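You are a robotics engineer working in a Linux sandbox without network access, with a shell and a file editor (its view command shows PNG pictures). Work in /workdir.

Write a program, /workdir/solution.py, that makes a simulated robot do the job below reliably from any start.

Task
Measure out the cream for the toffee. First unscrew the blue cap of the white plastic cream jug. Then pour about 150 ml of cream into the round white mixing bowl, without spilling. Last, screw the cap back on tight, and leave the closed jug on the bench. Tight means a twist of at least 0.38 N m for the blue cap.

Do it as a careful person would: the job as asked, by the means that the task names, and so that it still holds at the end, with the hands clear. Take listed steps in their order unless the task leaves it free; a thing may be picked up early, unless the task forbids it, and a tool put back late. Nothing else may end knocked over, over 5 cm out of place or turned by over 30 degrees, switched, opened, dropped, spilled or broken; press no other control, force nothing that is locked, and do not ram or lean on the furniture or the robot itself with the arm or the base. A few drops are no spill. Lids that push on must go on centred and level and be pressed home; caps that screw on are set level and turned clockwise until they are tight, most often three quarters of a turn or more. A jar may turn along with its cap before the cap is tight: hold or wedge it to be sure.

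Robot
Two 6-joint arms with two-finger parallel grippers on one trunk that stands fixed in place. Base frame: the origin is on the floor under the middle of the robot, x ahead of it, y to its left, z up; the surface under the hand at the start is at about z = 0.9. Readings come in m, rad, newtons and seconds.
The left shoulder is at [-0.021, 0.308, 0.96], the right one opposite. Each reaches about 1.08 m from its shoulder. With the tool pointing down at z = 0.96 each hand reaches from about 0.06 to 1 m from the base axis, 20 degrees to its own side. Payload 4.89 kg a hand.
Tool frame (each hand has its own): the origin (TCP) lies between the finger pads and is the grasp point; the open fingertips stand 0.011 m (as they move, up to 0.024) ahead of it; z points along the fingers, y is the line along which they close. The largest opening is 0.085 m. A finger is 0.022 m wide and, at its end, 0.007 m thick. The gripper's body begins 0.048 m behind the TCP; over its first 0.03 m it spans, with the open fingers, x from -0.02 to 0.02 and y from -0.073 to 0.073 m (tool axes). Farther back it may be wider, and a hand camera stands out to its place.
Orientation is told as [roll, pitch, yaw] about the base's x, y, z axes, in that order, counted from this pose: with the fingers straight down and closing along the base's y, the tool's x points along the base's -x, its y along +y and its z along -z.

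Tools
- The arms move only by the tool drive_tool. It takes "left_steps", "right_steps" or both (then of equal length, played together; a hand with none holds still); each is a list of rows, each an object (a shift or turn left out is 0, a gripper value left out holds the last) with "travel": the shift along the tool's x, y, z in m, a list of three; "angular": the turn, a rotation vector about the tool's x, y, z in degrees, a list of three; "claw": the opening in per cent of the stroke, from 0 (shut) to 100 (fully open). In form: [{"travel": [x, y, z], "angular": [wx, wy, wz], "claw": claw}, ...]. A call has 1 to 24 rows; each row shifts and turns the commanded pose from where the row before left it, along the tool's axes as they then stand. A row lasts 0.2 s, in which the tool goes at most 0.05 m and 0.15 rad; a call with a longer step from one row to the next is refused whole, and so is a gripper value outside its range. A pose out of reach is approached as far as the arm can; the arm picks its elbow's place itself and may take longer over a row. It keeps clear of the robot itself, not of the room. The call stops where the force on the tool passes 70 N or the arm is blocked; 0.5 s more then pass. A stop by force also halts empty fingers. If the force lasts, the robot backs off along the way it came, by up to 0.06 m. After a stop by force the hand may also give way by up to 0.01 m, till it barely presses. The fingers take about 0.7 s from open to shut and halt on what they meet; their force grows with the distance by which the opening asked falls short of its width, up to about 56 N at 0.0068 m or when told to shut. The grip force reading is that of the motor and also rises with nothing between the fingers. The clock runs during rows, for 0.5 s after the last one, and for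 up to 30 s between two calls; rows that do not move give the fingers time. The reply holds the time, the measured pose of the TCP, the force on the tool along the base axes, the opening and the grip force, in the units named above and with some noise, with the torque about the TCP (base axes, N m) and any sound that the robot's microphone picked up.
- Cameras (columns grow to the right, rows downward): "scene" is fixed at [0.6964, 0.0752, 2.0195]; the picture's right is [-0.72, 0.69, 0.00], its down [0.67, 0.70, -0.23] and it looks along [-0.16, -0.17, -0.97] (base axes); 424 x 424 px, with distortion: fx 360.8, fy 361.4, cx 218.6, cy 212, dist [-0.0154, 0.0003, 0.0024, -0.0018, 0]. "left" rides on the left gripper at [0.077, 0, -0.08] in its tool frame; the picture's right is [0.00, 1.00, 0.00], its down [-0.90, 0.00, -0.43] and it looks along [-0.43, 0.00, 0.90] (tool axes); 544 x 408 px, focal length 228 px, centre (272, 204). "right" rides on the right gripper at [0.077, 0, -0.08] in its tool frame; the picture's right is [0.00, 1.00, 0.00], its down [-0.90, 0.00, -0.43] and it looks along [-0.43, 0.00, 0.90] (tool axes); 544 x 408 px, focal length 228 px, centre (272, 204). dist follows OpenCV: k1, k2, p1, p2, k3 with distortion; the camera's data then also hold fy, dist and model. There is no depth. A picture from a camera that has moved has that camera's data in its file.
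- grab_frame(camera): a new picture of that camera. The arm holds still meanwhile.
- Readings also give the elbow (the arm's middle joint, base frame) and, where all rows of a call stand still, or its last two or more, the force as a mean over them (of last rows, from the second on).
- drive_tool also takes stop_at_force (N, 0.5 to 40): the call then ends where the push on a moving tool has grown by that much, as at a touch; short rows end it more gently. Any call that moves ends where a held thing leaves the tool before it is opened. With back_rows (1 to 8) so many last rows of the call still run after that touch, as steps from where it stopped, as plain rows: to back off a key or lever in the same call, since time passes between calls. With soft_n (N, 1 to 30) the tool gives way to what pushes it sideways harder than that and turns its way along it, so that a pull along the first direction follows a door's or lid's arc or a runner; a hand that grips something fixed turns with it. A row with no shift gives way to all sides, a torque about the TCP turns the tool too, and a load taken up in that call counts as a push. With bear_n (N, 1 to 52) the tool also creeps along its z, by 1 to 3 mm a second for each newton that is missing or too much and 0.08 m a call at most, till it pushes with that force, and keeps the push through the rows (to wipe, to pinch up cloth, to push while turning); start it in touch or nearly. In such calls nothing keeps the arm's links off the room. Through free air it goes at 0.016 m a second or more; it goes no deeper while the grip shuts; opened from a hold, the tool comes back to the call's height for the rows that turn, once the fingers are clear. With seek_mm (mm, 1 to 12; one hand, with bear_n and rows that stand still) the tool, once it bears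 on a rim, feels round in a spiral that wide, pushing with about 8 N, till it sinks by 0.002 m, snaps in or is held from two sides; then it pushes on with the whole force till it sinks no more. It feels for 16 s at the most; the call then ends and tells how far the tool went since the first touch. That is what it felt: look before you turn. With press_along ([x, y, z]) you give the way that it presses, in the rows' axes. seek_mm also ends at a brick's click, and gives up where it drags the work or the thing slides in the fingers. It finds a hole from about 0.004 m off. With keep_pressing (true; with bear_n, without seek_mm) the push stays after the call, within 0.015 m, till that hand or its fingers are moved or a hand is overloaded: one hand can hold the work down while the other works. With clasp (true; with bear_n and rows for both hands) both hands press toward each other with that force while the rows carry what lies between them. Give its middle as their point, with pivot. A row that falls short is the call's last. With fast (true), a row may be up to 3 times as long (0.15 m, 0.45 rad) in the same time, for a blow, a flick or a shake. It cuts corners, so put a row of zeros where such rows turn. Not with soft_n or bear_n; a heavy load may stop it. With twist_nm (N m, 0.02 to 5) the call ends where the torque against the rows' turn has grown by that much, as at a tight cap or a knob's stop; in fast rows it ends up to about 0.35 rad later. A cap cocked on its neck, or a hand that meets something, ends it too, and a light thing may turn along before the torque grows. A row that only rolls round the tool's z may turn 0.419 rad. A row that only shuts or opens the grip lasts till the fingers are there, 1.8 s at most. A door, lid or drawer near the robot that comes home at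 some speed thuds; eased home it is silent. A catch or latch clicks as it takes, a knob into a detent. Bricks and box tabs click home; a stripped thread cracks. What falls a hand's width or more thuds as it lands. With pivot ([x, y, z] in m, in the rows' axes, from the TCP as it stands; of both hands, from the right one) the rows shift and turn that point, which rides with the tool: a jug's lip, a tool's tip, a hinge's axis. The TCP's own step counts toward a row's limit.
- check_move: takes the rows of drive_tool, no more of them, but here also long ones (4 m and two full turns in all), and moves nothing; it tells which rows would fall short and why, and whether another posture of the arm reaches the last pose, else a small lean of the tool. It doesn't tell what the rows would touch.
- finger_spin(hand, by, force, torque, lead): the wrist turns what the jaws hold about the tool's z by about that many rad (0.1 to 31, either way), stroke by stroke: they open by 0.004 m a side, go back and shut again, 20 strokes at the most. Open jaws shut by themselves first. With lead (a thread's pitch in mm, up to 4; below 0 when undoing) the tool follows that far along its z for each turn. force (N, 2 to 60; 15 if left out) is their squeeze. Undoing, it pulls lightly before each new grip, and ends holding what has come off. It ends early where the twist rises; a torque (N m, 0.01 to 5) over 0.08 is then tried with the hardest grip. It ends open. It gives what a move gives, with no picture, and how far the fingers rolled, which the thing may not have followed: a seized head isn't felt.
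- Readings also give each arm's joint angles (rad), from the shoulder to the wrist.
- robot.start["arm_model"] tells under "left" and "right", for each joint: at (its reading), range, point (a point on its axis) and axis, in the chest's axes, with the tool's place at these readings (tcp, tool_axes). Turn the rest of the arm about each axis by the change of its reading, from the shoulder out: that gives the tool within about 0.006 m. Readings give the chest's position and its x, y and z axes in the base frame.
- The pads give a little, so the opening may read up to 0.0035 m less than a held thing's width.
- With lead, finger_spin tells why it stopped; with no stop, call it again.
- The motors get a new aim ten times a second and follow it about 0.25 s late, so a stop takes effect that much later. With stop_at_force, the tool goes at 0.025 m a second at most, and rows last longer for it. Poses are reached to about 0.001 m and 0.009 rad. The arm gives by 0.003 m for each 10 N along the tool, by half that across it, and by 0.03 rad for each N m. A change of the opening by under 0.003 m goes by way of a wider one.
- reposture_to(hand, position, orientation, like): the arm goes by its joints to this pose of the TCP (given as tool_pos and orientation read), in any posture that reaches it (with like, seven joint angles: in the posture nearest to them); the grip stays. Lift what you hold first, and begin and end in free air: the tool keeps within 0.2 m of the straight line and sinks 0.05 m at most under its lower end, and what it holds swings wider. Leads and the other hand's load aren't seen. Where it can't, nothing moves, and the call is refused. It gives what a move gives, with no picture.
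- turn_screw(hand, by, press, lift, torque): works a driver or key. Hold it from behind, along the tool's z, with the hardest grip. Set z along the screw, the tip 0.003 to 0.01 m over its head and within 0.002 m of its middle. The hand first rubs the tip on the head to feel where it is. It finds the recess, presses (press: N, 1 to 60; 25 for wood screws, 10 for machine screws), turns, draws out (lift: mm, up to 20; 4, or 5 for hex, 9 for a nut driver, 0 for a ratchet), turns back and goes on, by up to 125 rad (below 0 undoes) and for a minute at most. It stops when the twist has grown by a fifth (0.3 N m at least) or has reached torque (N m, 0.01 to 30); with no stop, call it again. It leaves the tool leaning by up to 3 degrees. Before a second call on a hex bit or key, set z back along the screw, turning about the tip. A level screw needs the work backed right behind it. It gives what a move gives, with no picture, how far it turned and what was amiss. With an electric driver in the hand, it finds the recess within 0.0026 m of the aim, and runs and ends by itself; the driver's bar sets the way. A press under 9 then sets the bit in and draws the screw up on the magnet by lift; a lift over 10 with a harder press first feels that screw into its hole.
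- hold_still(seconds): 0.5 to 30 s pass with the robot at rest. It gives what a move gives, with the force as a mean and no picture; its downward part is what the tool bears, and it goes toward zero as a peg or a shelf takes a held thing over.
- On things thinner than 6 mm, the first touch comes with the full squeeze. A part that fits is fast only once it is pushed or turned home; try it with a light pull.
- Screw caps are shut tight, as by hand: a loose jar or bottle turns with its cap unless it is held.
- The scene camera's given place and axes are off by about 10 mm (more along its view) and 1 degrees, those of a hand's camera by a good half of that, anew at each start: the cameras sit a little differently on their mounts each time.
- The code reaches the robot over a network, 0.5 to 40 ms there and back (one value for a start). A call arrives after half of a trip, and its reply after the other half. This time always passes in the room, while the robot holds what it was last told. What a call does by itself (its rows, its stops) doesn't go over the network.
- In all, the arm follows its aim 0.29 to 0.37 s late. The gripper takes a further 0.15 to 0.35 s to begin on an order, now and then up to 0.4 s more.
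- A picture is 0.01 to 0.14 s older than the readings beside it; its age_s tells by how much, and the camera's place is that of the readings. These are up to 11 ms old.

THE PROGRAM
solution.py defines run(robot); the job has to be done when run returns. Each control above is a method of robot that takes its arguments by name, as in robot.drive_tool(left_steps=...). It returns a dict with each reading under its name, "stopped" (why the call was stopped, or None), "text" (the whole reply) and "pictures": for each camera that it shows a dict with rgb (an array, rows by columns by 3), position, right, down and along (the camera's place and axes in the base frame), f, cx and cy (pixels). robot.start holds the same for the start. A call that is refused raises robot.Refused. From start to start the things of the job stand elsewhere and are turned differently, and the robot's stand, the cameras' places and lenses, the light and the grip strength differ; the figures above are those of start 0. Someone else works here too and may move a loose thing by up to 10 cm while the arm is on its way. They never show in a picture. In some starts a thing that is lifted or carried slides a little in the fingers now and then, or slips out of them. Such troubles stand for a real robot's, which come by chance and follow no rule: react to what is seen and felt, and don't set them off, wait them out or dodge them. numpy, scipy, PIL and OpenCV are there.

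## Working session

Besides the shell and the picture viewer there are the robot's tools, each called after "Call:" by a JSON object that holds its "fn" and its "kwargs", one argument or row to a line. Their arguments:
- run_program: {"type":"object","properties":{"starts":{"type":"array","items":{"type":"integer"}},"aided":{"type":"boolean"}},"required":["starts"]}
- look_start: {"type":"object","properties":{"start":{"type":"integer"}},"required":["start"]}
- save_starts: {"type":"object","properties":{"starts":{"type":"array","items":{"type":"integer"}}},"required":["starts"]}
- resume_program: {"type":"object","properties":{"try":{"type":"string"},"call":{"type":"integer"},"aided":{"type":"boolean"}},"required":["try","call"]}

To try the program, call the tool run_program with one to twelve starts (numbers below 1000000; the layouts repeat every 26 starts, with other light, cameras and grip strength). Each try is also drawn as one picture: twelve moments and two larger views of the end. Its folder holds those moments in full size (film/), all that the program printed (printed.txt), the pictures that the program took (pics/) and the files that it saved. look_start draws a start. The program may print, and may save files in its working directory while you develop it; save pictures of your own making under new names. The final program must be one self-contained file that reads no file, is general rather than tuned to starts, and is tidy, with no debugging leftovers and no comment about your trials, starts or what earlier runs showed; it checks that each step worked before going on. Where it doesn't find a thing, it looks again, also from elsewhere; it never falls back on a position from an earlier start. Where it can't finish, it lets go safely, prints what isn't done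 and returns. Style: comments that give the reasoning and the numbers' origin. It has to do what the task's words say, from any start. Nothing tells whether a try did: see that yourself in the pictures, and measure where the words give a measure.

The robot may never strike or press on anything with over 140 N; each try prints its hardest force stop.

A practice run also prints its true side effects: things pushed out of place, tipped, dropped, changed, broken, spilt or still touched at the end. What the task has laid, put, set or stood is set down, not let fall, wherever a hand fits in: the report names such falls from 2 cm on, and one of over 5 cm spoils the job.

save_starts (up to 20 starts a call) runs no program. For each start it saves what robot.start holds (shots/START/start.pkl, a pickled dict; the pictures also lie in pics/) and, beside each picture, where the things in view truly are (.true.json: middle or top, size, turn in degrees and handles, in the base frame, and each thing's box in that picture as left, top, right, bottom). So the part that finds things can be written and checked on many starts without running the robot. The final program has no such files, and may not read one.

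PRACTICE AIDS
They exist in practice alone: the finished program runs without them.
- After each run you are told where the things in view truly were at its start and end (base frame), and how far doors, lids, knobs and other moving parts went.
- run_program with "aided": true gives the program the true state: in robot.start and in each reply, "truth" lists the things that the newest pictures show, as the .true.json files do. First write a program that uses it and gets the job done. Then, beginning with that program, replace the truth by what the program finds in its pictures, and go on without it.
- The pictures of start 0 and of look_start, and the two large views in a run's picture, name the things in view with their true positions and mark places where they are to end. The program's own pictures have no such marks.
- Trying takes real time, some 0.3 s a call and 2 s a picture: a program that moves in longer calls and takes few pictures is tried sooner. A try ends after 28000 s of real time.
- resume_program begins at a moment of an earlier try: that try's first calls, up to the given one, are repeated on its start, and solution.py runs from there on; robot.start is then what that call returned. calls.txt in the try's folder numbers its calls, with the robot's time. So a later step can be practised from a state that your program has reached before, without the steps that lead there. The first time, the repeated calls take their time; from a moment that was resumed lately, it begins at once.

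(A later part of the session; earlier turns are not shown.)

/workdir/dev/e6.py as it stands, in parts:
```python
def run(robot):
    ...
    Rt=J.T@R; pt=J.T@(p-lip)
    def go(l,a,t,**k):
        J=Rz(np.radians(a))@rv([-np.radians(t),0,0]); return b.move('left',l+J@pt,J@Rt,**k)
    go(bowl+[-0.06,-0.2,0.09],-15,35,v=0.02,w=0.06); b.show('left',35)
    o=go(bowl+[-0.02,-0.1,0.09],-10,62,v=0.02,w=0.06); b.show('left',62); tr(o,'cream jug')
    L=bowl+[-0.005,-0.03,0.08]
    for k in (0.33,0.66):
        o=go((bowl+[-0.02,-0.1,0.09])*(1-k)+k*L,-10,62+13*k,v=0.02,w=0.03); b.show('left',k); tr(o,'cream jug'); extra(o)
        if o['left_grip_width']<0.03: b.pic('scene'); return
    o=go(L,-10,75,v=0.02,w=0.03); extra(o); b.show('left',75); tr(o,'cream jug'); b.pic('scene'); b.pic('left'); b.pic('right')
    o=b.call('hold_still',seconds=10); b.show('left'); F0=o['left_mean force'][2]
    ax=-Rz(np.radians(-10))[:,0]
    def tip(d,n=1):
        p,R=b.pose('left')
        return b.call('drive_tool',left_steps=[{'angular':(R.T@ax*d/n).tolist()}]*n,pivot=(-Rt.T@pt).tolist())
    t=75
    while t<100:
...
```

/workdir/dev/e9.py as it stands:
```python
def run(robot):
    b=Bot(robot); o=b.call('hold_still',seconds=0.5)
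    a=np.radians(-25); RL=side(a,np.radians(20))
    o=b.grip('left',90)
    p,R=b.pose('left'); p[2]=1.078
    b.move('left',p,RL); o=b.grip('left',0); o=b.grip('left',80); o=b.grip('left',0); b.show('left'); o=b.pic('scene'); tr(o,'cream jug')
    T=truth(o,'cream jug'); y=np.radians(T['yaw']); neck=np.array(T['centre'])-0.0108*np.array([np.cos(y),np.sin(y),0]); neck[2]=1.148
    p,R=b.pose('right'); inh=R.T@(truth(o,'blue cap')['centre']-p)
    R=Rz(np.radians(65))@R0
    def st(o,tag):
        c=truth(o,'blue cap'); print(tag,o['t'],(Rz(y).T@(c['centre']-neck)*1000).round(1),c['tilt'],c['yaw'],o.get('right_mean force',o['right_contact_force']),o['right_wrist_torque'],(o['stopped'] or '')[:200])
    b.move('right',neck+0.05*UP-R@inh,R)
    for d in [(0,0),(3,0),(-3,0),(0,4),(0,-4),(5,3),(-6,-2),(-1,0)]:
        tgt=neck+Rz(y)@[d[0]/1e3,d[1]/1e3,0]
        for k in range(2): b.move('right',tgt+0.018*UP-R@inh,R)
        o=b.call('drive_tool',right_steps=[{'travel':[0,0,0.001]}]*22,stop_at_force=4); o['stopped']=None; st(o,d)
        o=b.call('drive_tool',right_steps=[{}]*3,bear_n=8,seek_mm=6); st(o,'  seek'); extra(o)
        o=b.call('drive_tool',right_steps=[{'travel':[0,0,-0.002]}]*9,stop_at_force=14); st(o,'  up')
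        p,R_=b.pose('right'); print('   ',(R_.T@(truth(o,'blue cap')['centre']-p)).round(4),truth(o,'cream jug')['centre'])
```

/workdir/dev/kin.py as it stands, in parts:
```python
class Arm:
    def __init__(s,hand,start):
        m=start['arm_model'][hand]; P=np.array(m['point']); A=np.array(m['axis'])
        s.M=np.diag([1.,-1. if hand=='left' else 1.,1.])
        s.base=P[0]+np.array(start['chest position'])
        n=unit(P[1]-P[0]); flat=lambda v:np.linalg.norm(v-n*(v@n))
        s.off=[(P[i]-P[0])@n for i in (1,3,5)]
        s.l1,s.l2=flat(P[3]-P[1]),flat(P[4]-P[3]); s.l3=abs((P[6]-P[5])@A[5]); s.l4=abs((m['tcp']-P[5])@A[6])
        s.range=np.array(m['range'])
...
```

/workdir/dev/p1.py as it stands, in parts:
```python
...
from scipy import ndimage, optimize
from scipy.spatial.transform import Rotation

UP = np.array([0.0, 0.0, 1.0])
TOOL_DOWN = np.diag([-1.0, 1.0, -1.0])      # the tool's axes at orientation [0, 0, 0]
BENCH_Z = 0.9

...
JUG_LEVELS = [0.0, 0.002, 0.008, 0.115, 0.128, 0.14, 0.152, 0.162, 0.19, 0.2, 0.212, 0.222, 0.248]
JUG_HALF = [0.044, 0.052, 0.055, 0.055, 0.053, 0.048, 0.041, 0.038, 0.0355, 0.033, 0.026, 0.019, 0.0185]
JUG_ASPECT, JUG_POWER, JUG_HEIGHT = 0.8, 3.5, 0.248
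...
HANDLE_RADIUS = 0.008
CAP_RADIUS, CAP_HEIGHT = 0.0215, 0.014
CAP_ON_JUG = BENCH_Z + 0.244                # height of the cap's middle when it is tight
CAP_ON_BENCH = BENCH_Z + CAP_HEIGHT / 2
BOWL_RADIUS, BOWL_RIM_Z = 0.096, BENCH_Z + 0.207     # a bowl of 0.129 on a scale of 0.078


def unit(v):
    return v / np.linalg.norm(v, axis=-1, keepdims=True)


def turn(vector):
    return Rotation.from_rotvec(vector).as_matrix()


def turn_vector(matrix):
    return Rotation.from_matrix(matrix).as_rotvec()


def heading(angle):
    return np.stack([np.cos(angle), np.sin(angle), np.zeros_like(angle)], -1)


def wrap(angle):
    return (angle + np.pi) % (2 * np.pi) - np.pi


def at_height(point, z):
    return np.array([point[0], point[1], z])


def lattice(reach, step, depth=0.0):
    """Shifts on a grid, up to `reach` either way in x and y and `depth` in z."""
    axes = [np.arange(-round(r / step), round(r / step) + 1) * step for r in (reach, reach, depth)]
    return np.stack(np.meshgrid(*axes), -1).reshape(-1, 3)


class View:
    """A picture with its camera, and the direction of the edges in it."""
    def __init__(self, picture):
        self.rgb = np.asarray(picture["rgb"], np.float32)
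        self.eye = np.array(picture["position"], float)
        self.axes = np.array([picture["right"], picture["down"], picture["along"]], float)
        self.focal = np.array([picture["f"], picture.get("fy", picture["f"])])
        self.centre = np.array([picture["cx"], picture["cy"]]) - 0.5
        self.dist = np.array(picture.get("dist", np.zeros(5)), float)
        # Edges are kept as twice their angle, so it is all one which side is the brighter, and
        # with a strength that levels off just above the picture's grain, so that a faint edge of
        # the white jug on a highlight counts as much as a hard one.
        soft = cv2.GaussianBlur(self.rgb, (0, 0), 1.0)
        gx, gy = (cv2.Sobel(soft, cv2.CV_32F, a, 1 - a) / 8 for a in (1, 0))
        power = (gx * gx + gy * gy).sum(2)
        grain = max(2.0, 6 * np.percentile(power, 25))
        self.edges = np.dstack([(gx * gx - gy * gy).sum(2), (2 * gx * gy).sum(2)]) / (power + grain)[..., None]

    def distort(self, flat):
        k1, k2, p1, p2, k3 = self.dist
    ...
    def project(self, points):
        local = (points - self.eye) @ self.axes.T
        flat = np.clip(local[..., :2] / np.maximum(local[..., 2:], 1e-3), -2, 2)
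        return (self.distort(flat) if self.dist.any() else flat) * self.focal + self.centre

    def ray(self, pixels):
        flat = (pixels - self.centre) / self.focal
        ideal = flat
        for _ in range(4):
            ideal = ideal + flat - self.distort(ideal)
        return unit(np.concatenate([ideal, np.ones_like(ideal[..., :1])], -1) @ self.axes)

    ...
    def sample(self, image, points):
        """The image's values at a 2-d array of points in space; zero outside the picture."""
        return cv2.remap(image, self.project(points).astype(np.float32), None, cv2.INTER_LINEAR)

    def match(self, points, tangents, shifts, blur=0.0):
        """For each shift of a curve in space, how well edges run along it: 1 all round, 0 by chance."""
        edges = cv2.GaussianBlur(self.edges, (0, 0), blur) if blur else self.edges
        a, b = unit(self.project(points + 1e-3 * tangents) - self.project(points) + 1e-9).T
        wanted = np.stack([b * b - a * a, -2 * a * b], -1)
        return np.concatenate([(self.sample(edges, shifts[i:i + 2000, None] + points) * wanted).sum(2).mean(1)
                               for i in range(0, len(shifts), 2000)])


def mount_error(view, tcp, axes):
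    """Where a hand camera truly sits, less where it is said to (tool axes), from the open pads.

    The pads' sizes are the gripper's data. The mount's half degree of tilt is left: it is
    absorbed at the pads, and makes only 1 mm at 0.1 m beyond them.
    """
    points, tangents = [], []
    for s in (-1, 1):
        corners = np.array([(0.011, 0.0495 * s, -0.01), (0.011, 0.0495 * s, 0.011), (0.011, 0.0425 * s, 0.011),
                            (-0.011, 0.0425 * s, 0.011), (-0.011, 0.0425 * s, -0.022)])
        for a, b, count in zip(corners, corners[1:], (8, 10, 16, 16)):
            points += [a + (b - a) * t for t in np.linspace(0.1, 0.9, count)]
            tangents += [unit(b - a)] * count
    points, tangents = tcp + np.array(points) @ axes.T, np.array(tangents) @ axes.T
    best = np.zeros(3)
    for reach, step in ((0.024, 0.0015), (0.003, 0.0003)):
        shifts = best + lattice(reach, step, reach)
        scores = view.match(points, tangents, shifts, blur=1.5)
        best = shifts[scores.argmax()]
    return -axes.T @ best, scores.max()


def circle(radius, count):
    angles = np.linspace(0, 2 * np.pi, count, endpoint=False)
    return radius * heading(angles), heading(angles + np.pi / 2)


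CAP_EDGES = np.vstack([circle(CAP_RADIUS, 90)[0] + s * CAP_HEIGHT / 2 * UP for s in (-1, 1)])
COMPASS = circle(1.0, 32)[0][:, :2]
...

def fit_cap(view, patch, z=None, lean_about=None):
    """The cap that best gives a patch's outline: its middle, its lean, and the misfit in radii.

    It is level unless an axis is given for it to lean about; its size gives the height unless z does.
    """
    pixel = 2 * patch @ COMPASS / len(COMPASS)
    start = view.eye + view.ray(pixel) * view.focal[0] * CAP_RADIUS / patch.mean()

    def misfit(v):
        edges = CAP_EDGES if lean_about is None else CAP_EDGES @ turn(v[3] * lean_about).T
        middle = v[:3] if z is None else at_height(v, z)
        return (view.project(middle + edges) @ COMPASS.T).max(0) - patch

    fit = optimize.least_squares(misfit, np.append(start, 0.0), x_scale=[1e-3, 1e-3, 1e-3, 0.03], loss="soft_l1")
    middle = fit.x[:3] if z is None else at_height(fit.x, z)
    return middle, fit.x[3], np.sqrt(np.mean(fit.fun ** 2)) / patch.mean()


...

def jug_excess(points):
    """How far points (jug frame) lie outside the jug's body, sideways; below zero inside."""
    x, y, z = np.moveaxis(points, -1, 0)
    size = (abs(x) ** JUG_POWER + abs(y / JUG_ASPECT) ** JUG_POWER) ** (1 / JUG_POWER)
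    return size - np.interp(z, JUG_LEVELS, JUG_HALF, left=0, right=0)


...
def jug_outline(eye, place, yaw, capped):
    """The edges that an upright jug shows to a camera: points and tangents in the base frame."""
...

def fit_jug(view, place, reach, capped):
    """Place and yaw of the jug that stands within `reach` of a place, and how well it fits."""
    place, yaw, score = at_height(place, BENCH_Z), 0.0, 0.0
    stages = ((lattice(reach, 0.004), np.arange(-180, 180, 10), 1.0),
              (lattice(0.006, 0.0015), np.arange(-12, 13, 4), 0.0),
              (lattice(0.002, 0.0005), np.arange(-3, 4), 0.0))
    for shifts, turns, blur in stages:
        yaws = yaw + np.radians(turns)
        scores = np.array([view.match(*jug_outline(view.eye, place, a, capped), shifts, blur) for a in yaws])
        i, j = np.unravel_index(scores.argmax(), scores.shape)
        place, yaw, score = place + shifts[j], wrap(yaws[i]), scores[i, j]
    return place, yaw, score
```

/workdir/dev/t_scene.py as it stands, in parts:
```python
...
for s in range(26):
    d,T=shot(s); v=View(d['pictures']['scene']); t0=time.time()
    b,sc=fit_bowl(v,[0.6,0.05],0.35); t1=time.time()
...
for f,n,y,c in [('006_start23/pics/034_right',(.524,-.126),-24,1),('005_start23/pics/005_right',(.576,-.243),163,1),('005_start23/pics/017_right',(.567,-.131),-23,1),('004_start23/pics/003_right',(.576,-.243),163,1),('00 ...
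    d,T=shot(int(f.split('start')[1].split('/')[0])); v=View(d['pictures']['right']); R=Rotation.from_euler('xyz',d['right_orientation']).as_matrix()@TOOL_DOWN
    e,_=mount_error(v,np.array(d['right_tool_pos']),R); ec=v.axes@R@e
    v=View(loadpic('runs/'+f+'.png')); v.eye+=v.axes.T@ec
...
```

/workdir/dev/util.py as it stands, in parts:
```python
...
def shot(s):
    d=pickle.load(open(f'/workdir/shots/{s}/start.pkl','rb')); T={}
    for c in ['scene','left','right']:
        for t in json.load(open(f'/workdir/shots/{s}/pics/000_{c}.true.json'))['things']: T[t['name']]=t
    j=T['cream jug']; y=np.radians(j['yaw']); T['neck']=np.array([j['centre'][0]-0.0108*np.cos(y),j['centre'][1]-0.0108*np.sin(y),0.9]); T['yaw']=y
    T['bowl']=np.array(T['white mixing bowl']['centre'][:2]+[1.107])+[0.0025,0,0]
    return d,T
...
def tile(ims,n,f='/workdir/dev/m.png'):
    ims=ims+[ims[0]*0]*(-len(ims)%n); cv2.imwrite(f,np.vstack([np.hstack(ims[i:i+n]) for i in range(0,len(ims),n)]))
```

View /workdir/dev/m.png

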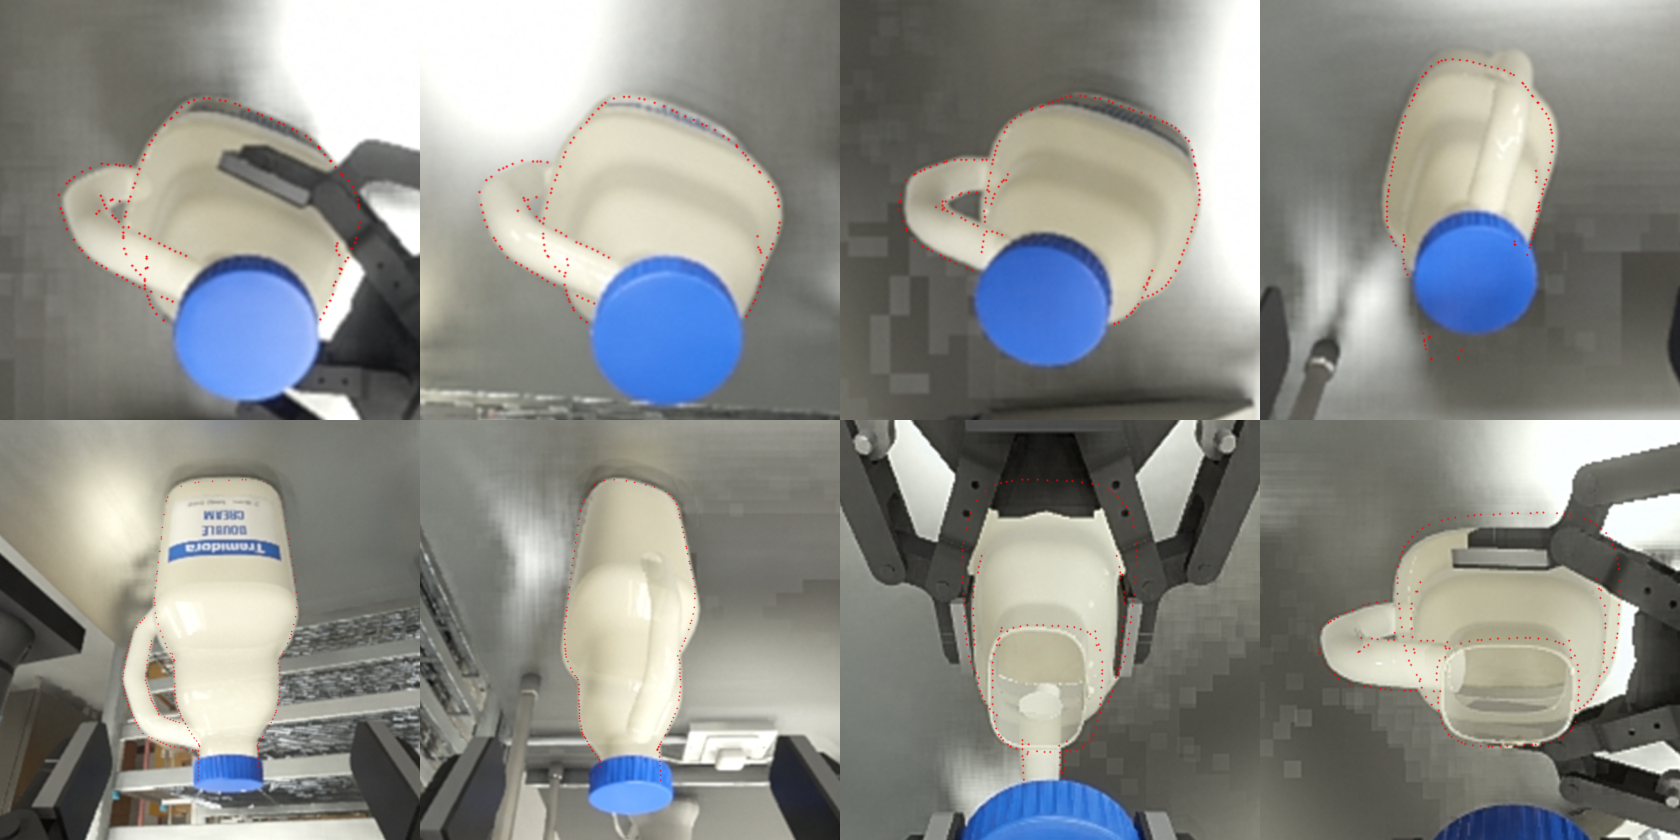

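```bash
cd /workdir; python3 - <<'E'
s=open('dev/p1.py').read()
s=s.replace("0.026, 0.019, 0.0185]","0.025, 0.018, 0.017]").replace("CAP_RADIUS, CAP_HEIGHT = 0.0215, 0.014","CAP_RADIUS, CAP_HEIGHT = 0.0211, 0.014")
s=s.replace("""BOWL_RADIUS, BOWL_RIM_Z = 0.096, BENCH_Z + 0.207     # a bowl of 0.129 on a scale of 0.078
""","""BOWL_RADIUS, BOWL_HEIGHT, SCALE_HEIGHT = 0.096, 0.129, 0.078
""")
s=s.replace("""/ (power + grain)[..., None]
""","""/ (power + grain)[..., None]
        self.free = np.ones(power.shape, np.float32)
""")
i=s.index("    def match("); j=s.index("def mount_error")
s=s[:i]+'''    def hide(self, balls, radii):
        """Leave out of every match what these balls (the robot's own parts) cover."""
        for ball, radius in zip(balls, radii):
            sight = unit(ball - self.eye)
            if sight @ self.axes[2] > 0.3 and np.linalg.norm(ball - self.eye) > 2 * radius:
                ring = ball + radius * unit(np.cross(sight, COMPASS @ self.axes[:2]))
                cv2.fillConvexPoly(self.free, cv2.convexHull(self.project(ring).astype(np.int32)), 0)
        self.edges *= self.free[..., None]

    def match(self, points, tangents, shifts, blur=0.0):
        """For each shift of a curve in space, how well edges run along it: 1 all round, 0 by chance.

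        Up to half of the curve may be hidden at no cost.
        """
        edges = cv2.GaussianBlur(self.edges, (0, 0), blur) if blur else self.edges
        field = np.dstack([edges, self.free])
        a, b = unit(self.project(points + 1e-3 * tangents) - self.project(points) + 1e-9).T
        scores = []
        for i in range(0, len(shifts), 2000):
            seen = self.sample(field, shifts[i:i + 2000, None] + points)
            agreement = seen[..., 0] @ (b * b - a * a) - seen[..., 1] @ (2 * a * b)
            scores.append(agreement / np.maximum(seen[..., 2].sum(1), len(points) / 2))
        return np.concatenate(scores)


'''+s[j:]
s=s.replace("less where it is said to (tool axes)","less where it is said to (its own axes)").replace("return -axes.T @ best, scores.max()","return -view.axes @ best, scores.max()")
i=s.index("def fit_cap("); j=s.index("def jug_excess")
s=s[:i]+'''def fit_cap(view, patch, z=None, level=True):
    """The cap that best gives a patch's outline: its middle, its lean (a turn), the misfit in radii.

    Its size gives the height unless z does.
    """
    pixel = 2 * patch @ COMPASS / len(COMPASS)
    start = view.eye + view.ray(pixel) * view.focal[0] * CAP_RADIUS / patch.mean()

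    def unpack(v):
        return v[:3] if z is None else at_height(v, z), np.zeros(3) if level else at_height(v[3:], 0)

    def misfit(v):
        middle, lean = unpack(v)
        return (view.project(middle + CAP_EDGES @ turn(lean).T) @ COMPASS.T).max(0) - patch

    fit = optimize.least_squares(misfit, [*start, 0, 0], x_scale=[1e-3] * 3 + [0.03] * 2, loss="soft_l1")
    return *unpack(fit.x), np.sqrt(np.mean(fit.fun ** 2)) / patch.mean()


def fit_bowl(view, near, reach):
    """The middle of the bowl's rim within `reach` of a point, and how well it fits."""
    rim, tangents = circle(BOWL_RADIUS, 90)
    best = at_height(near, BENCH_Z + BOWL_HEIGHT)
    on_bench_or_scale = np.vstack([lattice(reach, 0.004) + z * UP for z in (0, SCALE_HEIGHT)])
    for shifts in (on_bench_or_scale, lattice(0.005, 0.001)):
        scores = view.match(best + rim, tangents, shifts)
        best = best + shifts[scores.argmax()]
    return best, scores.max()


'''+s[j:]
i=s.index("def fit_jug(")
s=s[:i]+'''def fit_jug(view, place, reach, capped, yaw=None):
    """Place and yaw of the jug within `reach` of a place (and 30 degrees of a yaw), and how well it fits."""
    first_turns = np.arange(-180, 180, 10) if yaw is None else np.arange(-30, 31, 10)
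    place, yaw, score = at_height(place, BENCH_Z), yaw or 0.0, 0.0
    stages = ((lattice(reach, 0.004), first_turns, 1.0),
              (lattice(0.006, 0.0015), np.arange(-12, 13, 4), 0.0),
              (lattice(0.002, 0.0005), np.arange(-3, 4), 0.0))
    for shifts, turns, blur in stages:
        yaws = yaw + np.radians(turns)
        scores = np.array([view.match(*jug_outline(view.eye, place, a, capped), shifts, blur) for a in yaws])
        i, j = np.unravel_index(scores.argmax(), scores.shape)
        place, yaw, score = place + shifts[j], wrap(yaws[i]), scores[i, j]
    return place, yaw, score
'''
open('dev/p1.py','w').write(s)
E
cat > dev/p2.py <<'E'


# ---------------------------------------------------------------- the arms and the room

class Trouble(Exception):
    """A step did not work out as it should; it may be tried again."""


def tool_axes(yaw, lean=0.0):
    """The tool with its fingers closing level, leaning from straight down so as to point along `yaw`."""
    yaw, lean = np.broadcast_arrays(yaw, lean)
    return Rotation.from_euler("yz", np.stack([-lean, yaw], -1)).as_matrix() @ TOOL_DOWN


def dot(a, b):
    return (a * b).sum(-1)


class Arm:
    """One arm in the posture it starts in (elbow up), with its links as chains of balls."""

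    # Balls along the upper arm, elbow, forearm and three wrist links: how many, and their radius.
    LINKS = ((7, 0.055), (3, 0.06), (9, 0.042), (4, 0.045), (3, 0.045), (5, 0.043))
    # Balls in the tool frame (x, y, z, radius): the camera, the box opposite it, knuckles, open fingers.
    HAND = np.array([(0.08, 0, -0.092, 0.03), (-0.05, 0, -0.1, 0.032)] + [
        (0, s * y, z, r) for s in (-1, 1) for y, z, r in
        ((0.02, -0.066, 0.024), (0.052, -0.062, 0.024), (0.054, -0.032, 0.016), (0.047, -0.015, 0.012),
         (0.046, 0.002, 0.012))])
    RADII = np.concatenate([np.full(count, radius) for count, radius in LINKS] + [HAND[:, 3]])
    NEAR_LINKS, WRIST_ON, GRIPPER = np.s_[:17], np.s_[19:], np.s_[29:]

    def __init__(self, start, hand):
        model = start["arm_model"][hand]
        points, axes = np.array(model["point"]), np.array(model["axis"])
        side = unit(points[1] - points[0])
        self.mirror = np.array([1.0, -1.0 if hand == "left" else 1.0, 1.0])
        self.base = points[0] + start["chest position"]
        self.offsets = (points[[1, 3, 5]] - points[0]) @ side
        self.upper, self.fore = (np.linalg.norm(np.cross(points[b] - points[a], side)) for a, b in ((1, 3), (3, 4)))
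        self.wrist = abs((points[6] - points[5]) @ axes[5])
        self.tool = abs((model["tcp"] - points[5]) @ axes[6])
        # Stay off the joints' ends, and off a straight wrist, where the posture could flip.
        self.limits = np.delete(model["range"], 2, 0) + [0.15, -0.15]
        self.limits[4] = 0.35, np.pi - 0.35

    def joints(self, tcp, axes):
        """Joint angles for tool poses; NaN where one is out of reach."""
        x, z = axes[..., 0] * self.mirror, axes[..., 2] * self.mirror
        centre = (tcp - self.base) * self.mirror - self.tool * z
        with np.errstate(invalid="ignore"):
            pan = (np.arctan2(centre[..., 1], centre[..., 0])
                   - np.arcsin(self.offsets[2] / np.hypot(centre[..., 0], centre[..., 1])))
            out, side = heading(pan), heading(pan + np.pi / 2)
            droop = np.arctan2(-dot(z, out), -z[..., 2])
            link = np.cos(droop)[..., None] * out - np.sin(droop)[..., None] * UP
            far, high = dot(centre - self.wrist * link, out), dot(centre - self.wrist * link, UP)
            elbow = np.arccos((far ** 2 + high ** 2 - self.upper ** 2 - self.fore ** 2) / (2 * self.upper * self.fore))
        lift = np.arctan2(far, high) - np.arctan2(self.fore * np.sin(elbow), self.upper + self.fore * np.cos(elbow))
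        roll = np.arctan2(dot(np.cross(x, link), z), -dot(link, x))
        return np.stack([pan, lift, elbow, lift + elbow - droop, np.arccos(np.clip(dot(z, side), -1, 1)), roll], -1)

    def shape(self, joints):
        """The TCP, the tool's axes and the balls' middles at these joint angles."""
        pan, lift, elbow, bend, swing, roll = np.moveaxis(joints[..., None], -2, 0)
        out, side = heading(pan[..., 0]), heading(pan[..., 0] + np.pi / 2)
        droop = lift + elbow - bend
        link = np.cos(droop) * out - np.sin(droop) * UP
        z = np.cos(swing) * side - np.sin(swing) * (np.sin(droop) * out + np.cos(droop) * UP)
        x = -np.cos(roll) * link - np.sin(roll) * np.cross(z, link)
        at_elbow = self.upper * (np.sin(lift) * out + np.cos(lift) * UP)
        at_wrist = at_elbow + self.fore * (np.sin(lift + elbow) * out + np.cos(lift + elbow) * UP)
        a, b, c = (offset * side for offset in self.offsets)
        centre = at_wrist + c + self.wrist * link
        ends = ((a, at_elbow + a), (at_elbow + b + 0.02 * side, at_elbow + a + 0.01 * side),
                (at_elbow + b, at_wrist + b), (at_wrist + b - 0.015 * side, at_wrist + c),
                (at_wrist + c - 0.015 * link, centre), (centre - 0.015 * z, centre + (self.tool - 0.1) * z))
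        links = np.concatenate([np.linspace(*pair, count, axis=-2) for pair, (count, _) in zip(ends, self.LINKS)], -2)
        tcp = self.base + (centre + self.tool * z) * self.mirror
        x, z = x * self.mirror, z * self.mirror
        axes = np.stack([x, np.cross(z, x), z], -1)
        hand = tcp[..., None, :] + self.HAND[:, :3] @ np.swapaxes(axes, -1, -2)
        return tcp, axes, np.concatenate([self.base + links * self.mirror, hand], -2)


class Room:
    """The kitchen's furniture, laid out from where the bowl is first seen on its scale."""

    # Boxes as (x from, x to, y from, y to, z from, z to): x and y from the middle of the scale's
    # platform, z from the bench top. They were measured in the camera pictures, to about 0.01 m.
    FURNITURE = np.array([
        (-0.30, 9, -9, 9, -9, 0),                       # bench
        (-0.37, 9, -9, -0.63, -9, 9),                   # tray rack
        (0.115, 9, -9, 9, 0.395, 9),                    # shelves, with all that is on them
        (0.12, 0.16, -0.57, -0.53, 0, 9),               # their post
        (0.26, 9, -9, 9, 0, 9),                         # socket and back rail
        (-0.175, 0.1, -0.105, 0.105, 0, SCALE_HEIGHT),  # scale
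        (-0.21, 9, 0.16, 9, 0, 0.08),                   # hob
        (-0.14, 9, 0.15, 9, 0, 0.25)])                  # pan
    TRUNK = np.array([(-0.06, 0.17, -0.55, 0.55, 0, 0.8), (-0.06, 0.03, -0.03, 0.03, 0, 9)])    # beam, mast

    def __init__(self, bowl):
        self.origin = at_height(bowl, BENCH_Z)
        self.bowl = bowl
        self.jug = None                 # the jug's place while it stands free, else None

    def distance(self, points, with_jug=True):
        boxes = np.vstack([self.FURNITURE + np.repeat(self.origin, 2), self.TRUNK])
        beyond = np.maximum(boxes[:, 0::2] - points[..., None, :], points[..., None, :] - boxes[:, 1::2])
        nearest = (np.linalg.norm(np.maximum(beyond, 0), axis=-1) + np.minimum(beyond.max(-1), 0)).min(-1)
        drums = [(self.bowl, BOWL_RADIUS + 0.006)]      # with its spout
        if with_jug and self.jug is not None:
            drums += [(self.jug + 0.222 * UP, 0.077), (self.jug + 0.252 * UP, CAP_RADIUS)]      # handle, cap
        for top, radius in drums:
            beyond = np.stack([np.linalg.norm((points - top)[..., :2], axis=-1) - radius, (points - top)[..., 2]])
            nearest = np.minimum(nearest, np.linalg.norm(np.maximum(beyond, 0), axis=0) + np.minimum(beyond.max(0), 0))
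        return nearest

    def on_bench(self, point):
        x, y, _ = point - self.origin
        return -0.33 < x < 0.26 and -0.63 < y < 0.3


def gap_between(balls, radii, others, other_radii):
    squares = (dot(balls, balls)[..., None] + dot(others, others)[..., None, :]
               - 2 * balls @ np.swapaxes(others, -1, -2))
    return (np.sqrt(abs(squares)) - radii[:, None] - other_radii).min((-1, -2))


def straight(start, end, count=60):
    """Poses on the straight way from one pose (TCP, axes) to another."""
    share = np.linspace(0, 1, count)[:, None]
    return start[0] + share * (end[0] - start[0]), turn(share * turn_vector(end[1] @ start[1].T)) @ start[1]


class Hands:
    """The robot's controls in the base frame, with moves that keep off the room."""

    MARGIN = 0.04       # from the room and the other arm; the room is known to about 0.015

    def __init__(self, robot):
        self.robot, self.reading = robot, robot.start
        self.arms = {hand: Arm(robot.start, hand) for hand in OTHER}
        self.room = None
        self.camera_error = {camera: np.zeros(3) for camera in ("scene", "left", "right")}

    def call(self, control, **arguments):
        try:
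            self.reading = getattr(self.robot, control)(**arguments)
        except self.robot.Refused as refusal:
            raise Trouble(f"{control} was refused: {refusal}") from refusal
        return self.reading["stopped"] or ""

    def drive(self, hand, rows, **options):
        return self.call("drive_tool", **{hand + "_steps": rows}, **options)

    def pose(self, hand):
        spin = Rotation.from_euler("xyz", self.reading[hand + "_orientation"]).as_matrix()
        return np.array(self.reading[hand + "_tool_pos"]), spin @ TOOL_DOWN

    def joints(self, hand):
        return np.delete(self.reading[hand + "_joint angles"], 2)

    def balls(self, hand):
        return self.arms[hand].shape(self.joints(hand))[2]

    def width(self, hand):
        return self.reading[hand + "_grip_width"]

    def grip(self, hand, percent):
        self.drive(hand, [{"claw": percent}])
        return self.width(hand)

    def load(self, hand, seconds):
        """The mean weight (N) that a hand bears."""
        self.call("hold_still", seconds=seconds)
        return -self.reading[hand + "_mean force"][2]

    def view(self, camera, picture=None):
        view = View(picture or self.robot.grab_frame(camera=camera)["pictures"][camera])
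        view.eye += self.camera_error[camera] @ view.axes
        for hand in OTHER:
            view.hide(self.balls(hand), Arm.RADII + (0.01 if camera == "scene" else 0))
        return view

    def clearance(self, hand, joints, with_jug=True, with_other=True):
        """The arm's least distance from anything at these joint angles; -1 where it can't take them."""
        arm = self.arms[hand]
        within = ((joints > arm.limits[:, 0]) & (joints < arm.limits[:, 1])).all(-1)
        return np.where(within, self.gap(hand, np.nan_to_num(joints), with_jug, with_other), -1.0)

    def gap(self, hand, joints, with_jug=True, with_other=True):
        balls, radii = self.arms[hand].shape(joints)[2], Arm.RADII
        gaps = [(self.room.distance(balls, with_jug) - radii).min(-1),
                gap_between(balls[..., Arm.GRIPPER, :], radii[Arm.GRIPPER],
                            balls[..., Arm.NEAR_LINKS, :], radii[Arm.NEAR_LINKS])]
        if with_other:
            gaps.append(gap_between(balls, radii, self.balls(OTHER[hand]), radii))
        return np.min(gaps, 0)

    def room_at(self, hand, tcp, axes, **options):
        return self.clearance(hand, self.arms[hand].joints(tcp, axes), **options)

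    def follow(self, hand, path, pace=1.0, **options):
        """Drive through closely spaced poses. Pace 1 is 0.2 m/s or 0.6 rad/s, four fifths of the limit.

        Tells whether a touch that was asked for ended the move; any other stop is trouble.
        """
        tcps, axes = path
        turns = Rotation.from_matrix(axes)
        effort = np.maximum(np.linalg.norm(np.diff(tcps, axis=0), axis=1) / 0.04,
                            (turns[:-1].inv() * turns[1:]).magnitude() / 0.12) / pace
        progress = np.append(0, np.cumsum(effort + 1e-9))
        # The first and last row of each call are half as long, so that the cream isn't jerked about.
        calls = int(np.ceil(progress[-1] / 23))
        lengths = np.array([0.5] + [1.0] * (int(np.ceil(progress[-1] / calls)) - 1) + [0.5])
        marks = np.append(0, np.cumsum(np.tile(lengths, calls)))
        marks = np.minimum(marks / marks[-1] * progress[-1], progress[-1])
        tcps = np.stack([np.interp(marks, progress, column) for column in tcps.T], -1)
        turns = Slerp(progress, turns)(marks)
        rows = [{"travel": shift.tolist(), "angular": spin.tolist()} for shift, spin in
                zip(turns[:-1].inv().apply(np.diff(tcps, axis=0)), (turns[:-1].inv() * turns[1:]).as_rotvec(True))]
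        for i in range(0, len(rows), len(lengths)):
            stop = self.drive(hand, rows[i:i + len(lengths)], **options)
            if "as much as was asked" in stop:
                return True
            if stop:
                raise Trouble(stop)
        return False

    def move(self, hand, tcp, axes=None, pace=0.5, **options):
        """A straight move."""
        now = self.pose(hand)
        return self.follow(hand, straight(now, (tcp, now[1] if axes is None else axes)), pace, **options)

    def settle(self, hand, tcp, axes):
        """A straight move that ends within 1 mm: a long one alone misses by up to 3 mm."""
        for _ in range(3):
            now = self.pose(hand)
            if np.linalg.norm(now[0] - tcp) < 0.001 and np.linalg.norm(turn_vector(axes @ now[1].T)) < 0.012:
                break
            self.move(hand, tcp, axes)

    def route(self, hand, goal):
        """Joint angles along a free way to `goal`: the direct one, bent at two points as far as needed."""
        arm, start = self.arms[hand], self.joints(hand)
        share = np.linspace(0, 1, 37)
        direct = start + share[:, None] * (goal - start)
        bumps = np.stack([np.interp(share, [0, 1 / 3, 2 / 3, 1], row) for row in np.eye(4)[1:3]], -1)
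        # Where an end of the way is nearer to something than the margin, the way need only draw off from there.
        first, last = self.gap(hand, direct[[0, -1]]) - 0.003
        wanted = np.minimum(self.MARGIN, np.minimum(first + 0.15 * share, last + 0.15 * (1 - share)))
        low, high = np.minimum(arm.limits[:, 0], start), np.maximum(arm.limits[:, 1], start)
        random = np.random.default_rng(0)
        bends = np.zeros((1, 2, 6))
        for spread in (0.1, 0.2, 0.4, 0.4, 0.2, 0.2, 0.1, 0.1, 0.05, 0):
            ways = np.clip(direct + bumps @ bends, low, high)
            gaps = self.gap(hand, ways)
            lack = np.maximum(wanted - gaps, 0)
            best = np.argmin(100 * (lack.max(1) + lack.mean(1)) + np.linalg.norm(bends, axis=(1, 2)))
            if lack[best].max() < 0.003:
                break
            bends = bends[best] + spread * random.normal(size=(80, 2, 6)) * np.linspace(0, 1, 80)[:, None, None]
        if (gaps[best] < np.minimum(wanted - 0.004, 0.015)).any():
            raise Trouble(f"no free way for the {hand} arm")
        return ways[best]

    def travel(self, hand, tcp, axes, pace=1.0):
        """Go to a pose through free air."""
        goal = self.arms[hand].joints(tcp, axes)
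        if self.clearance(hand, goal) < 0:
            raise Trouble(f"no room for the {hand} arm at {np.round(tcp, 3)}")
        if abs(goal - self.joints(hand)).max() > 0.02:
            self.follow(hand, self.arms[hand].shape(self.route(hand, goal))[:2], pace)

    def rise(self, hand, z):
        """Take a hand straight up, or up and back where a shelf is over it, till all of it is above z."""
        tcp, axes = self.pose(hand)
        short = z - (self.balls(hand)[:, 2] - Arm.RADII)[Arm.WRIST_ON].min()
        if short > 0:
            ends = [tcp + short * UP - [back, 0, 0] for back in (0, 0.04, 0.08, 0.14, 0.2)]
            rooms = [self.room_at(hand, *straight((tcp, axes), (end, axes), 8), with_jug=False)[1:].min()
                     for end in ends]
            self.move(hand, ends[np.argmax(np.minimum(rooms, 0.02))])
E
sed -i 's/import Rotation$/import Rotation, Slerp/; s/^BENCH_Z = 0.9$/OTHER = {"left": "right", "right": "left"}\nBENCH_Z = 0.9/' dev/p1.py
cat > dev/t_bowl.py <<'E'
import sys; sys.path.insert(0,'/workdir/dev')
from util import *
exec(open('dev/p1.py').read()+open('dev/p2.py').read())
class Rb: pass
ims=[]
for s in range(26):
    d,T=shot(s); r=Rb(); r.start=d; H=Hands(r); o=[]
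    for h in OTHER:
        H.camera_error[h],sc=mount_error(View(d['pictures'][h]),*H.pose(h)); o.append('%.2f'%sc)
        p,R,_=H.arms[h].shape(H.joints(h)); assert abs(p-H.pose(h)[0]).max()<0.002 and abs(R-H.pose(h)[1]).max()<0.005 and abs(H.arms[h].joints(p,R)-H.joints(h)).max()<1e-6
    v=H.view('scene',d['pictures']['scene']); b,sc=fit_bowl(v,[0.6,0.05],0.35); o+=[((b-T['bowl'])*1e3).round(),'%.2f'%sc]
    for h in OTHER:
        w=H.view(h,d['pictures'][h]); b2,sc=fit_bowl(w,b,0.06); o+=[h,((b2-T['bowl'])*1e3).round(),'%.2f'%sc]
    t0=time.time(); res=[]
    for x in np.arange(-0.24,0.2,0.12):
        for y in np.arange(-0.52,0.2,0.12):
            pl,yaw,js=fit_jug(v,b+[x,y,0],0.06,True); res.append((js,pl))
    good=max([r[0] for r in res if np.linalg.norm(r[1]-T['neck'])<0.045]+[0]); bad=max([r for r in res if np.linalg.norm(r[1]-T['neck'])>0.045],key=lambda r:r[0])
    print(s,*o,'jug %.2f other %.2f'%(good,bad[0]),(bad[1]-b)[:2].round(2),'%.0fs'%(time.time()-t0))
    if s in(6,8,1): ims+=[cv2.resize((u.rgb*(0.5+0.5*u.free[...,None]*[1,1,1])+(1-u.free[...,None])*[60,0,0]).astype(np.uint8)[:,:,::-1],(330,330)) for u in (v,H.view('left',d['pictures']['left']))]
tile(ims,6)
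E
python3 dev/t_bowl.py
```

```text
Still running in the background as job /tmp/bash_jobs.1000/bd1b83bb5c4e (pid 1909).
```

```bash
cd /workdir; ls; ls dev; cat /tmp/bash_jobs.1000/bd1b83bb5c4e/stdout | tail -40; cat /tmp/bash_jobs.1000/bd1b83bb5c4e/rc; ps aux | grep python | head
```

```text
dev
pics
runs
shots
solution.py
start0
cam.py
e1.py
e2.py
e3.py
e4.py
e5.py
e6.py
e7.py
e8.py
e9.py
kin.py
lib0.py
m.png
mont.py
p1.py
p2.py
sc0.png
sc1.png
sc2.png
summ.py
t_bowl.py
t_scene.py
util.py
agent     1943  0.0  0.0   4320  2672 ?        S    15:01   0:00 grep pythoncat: /tmp/bash_jobs.1000/bd1b83bb5c4e/rc: No such file or directory
```

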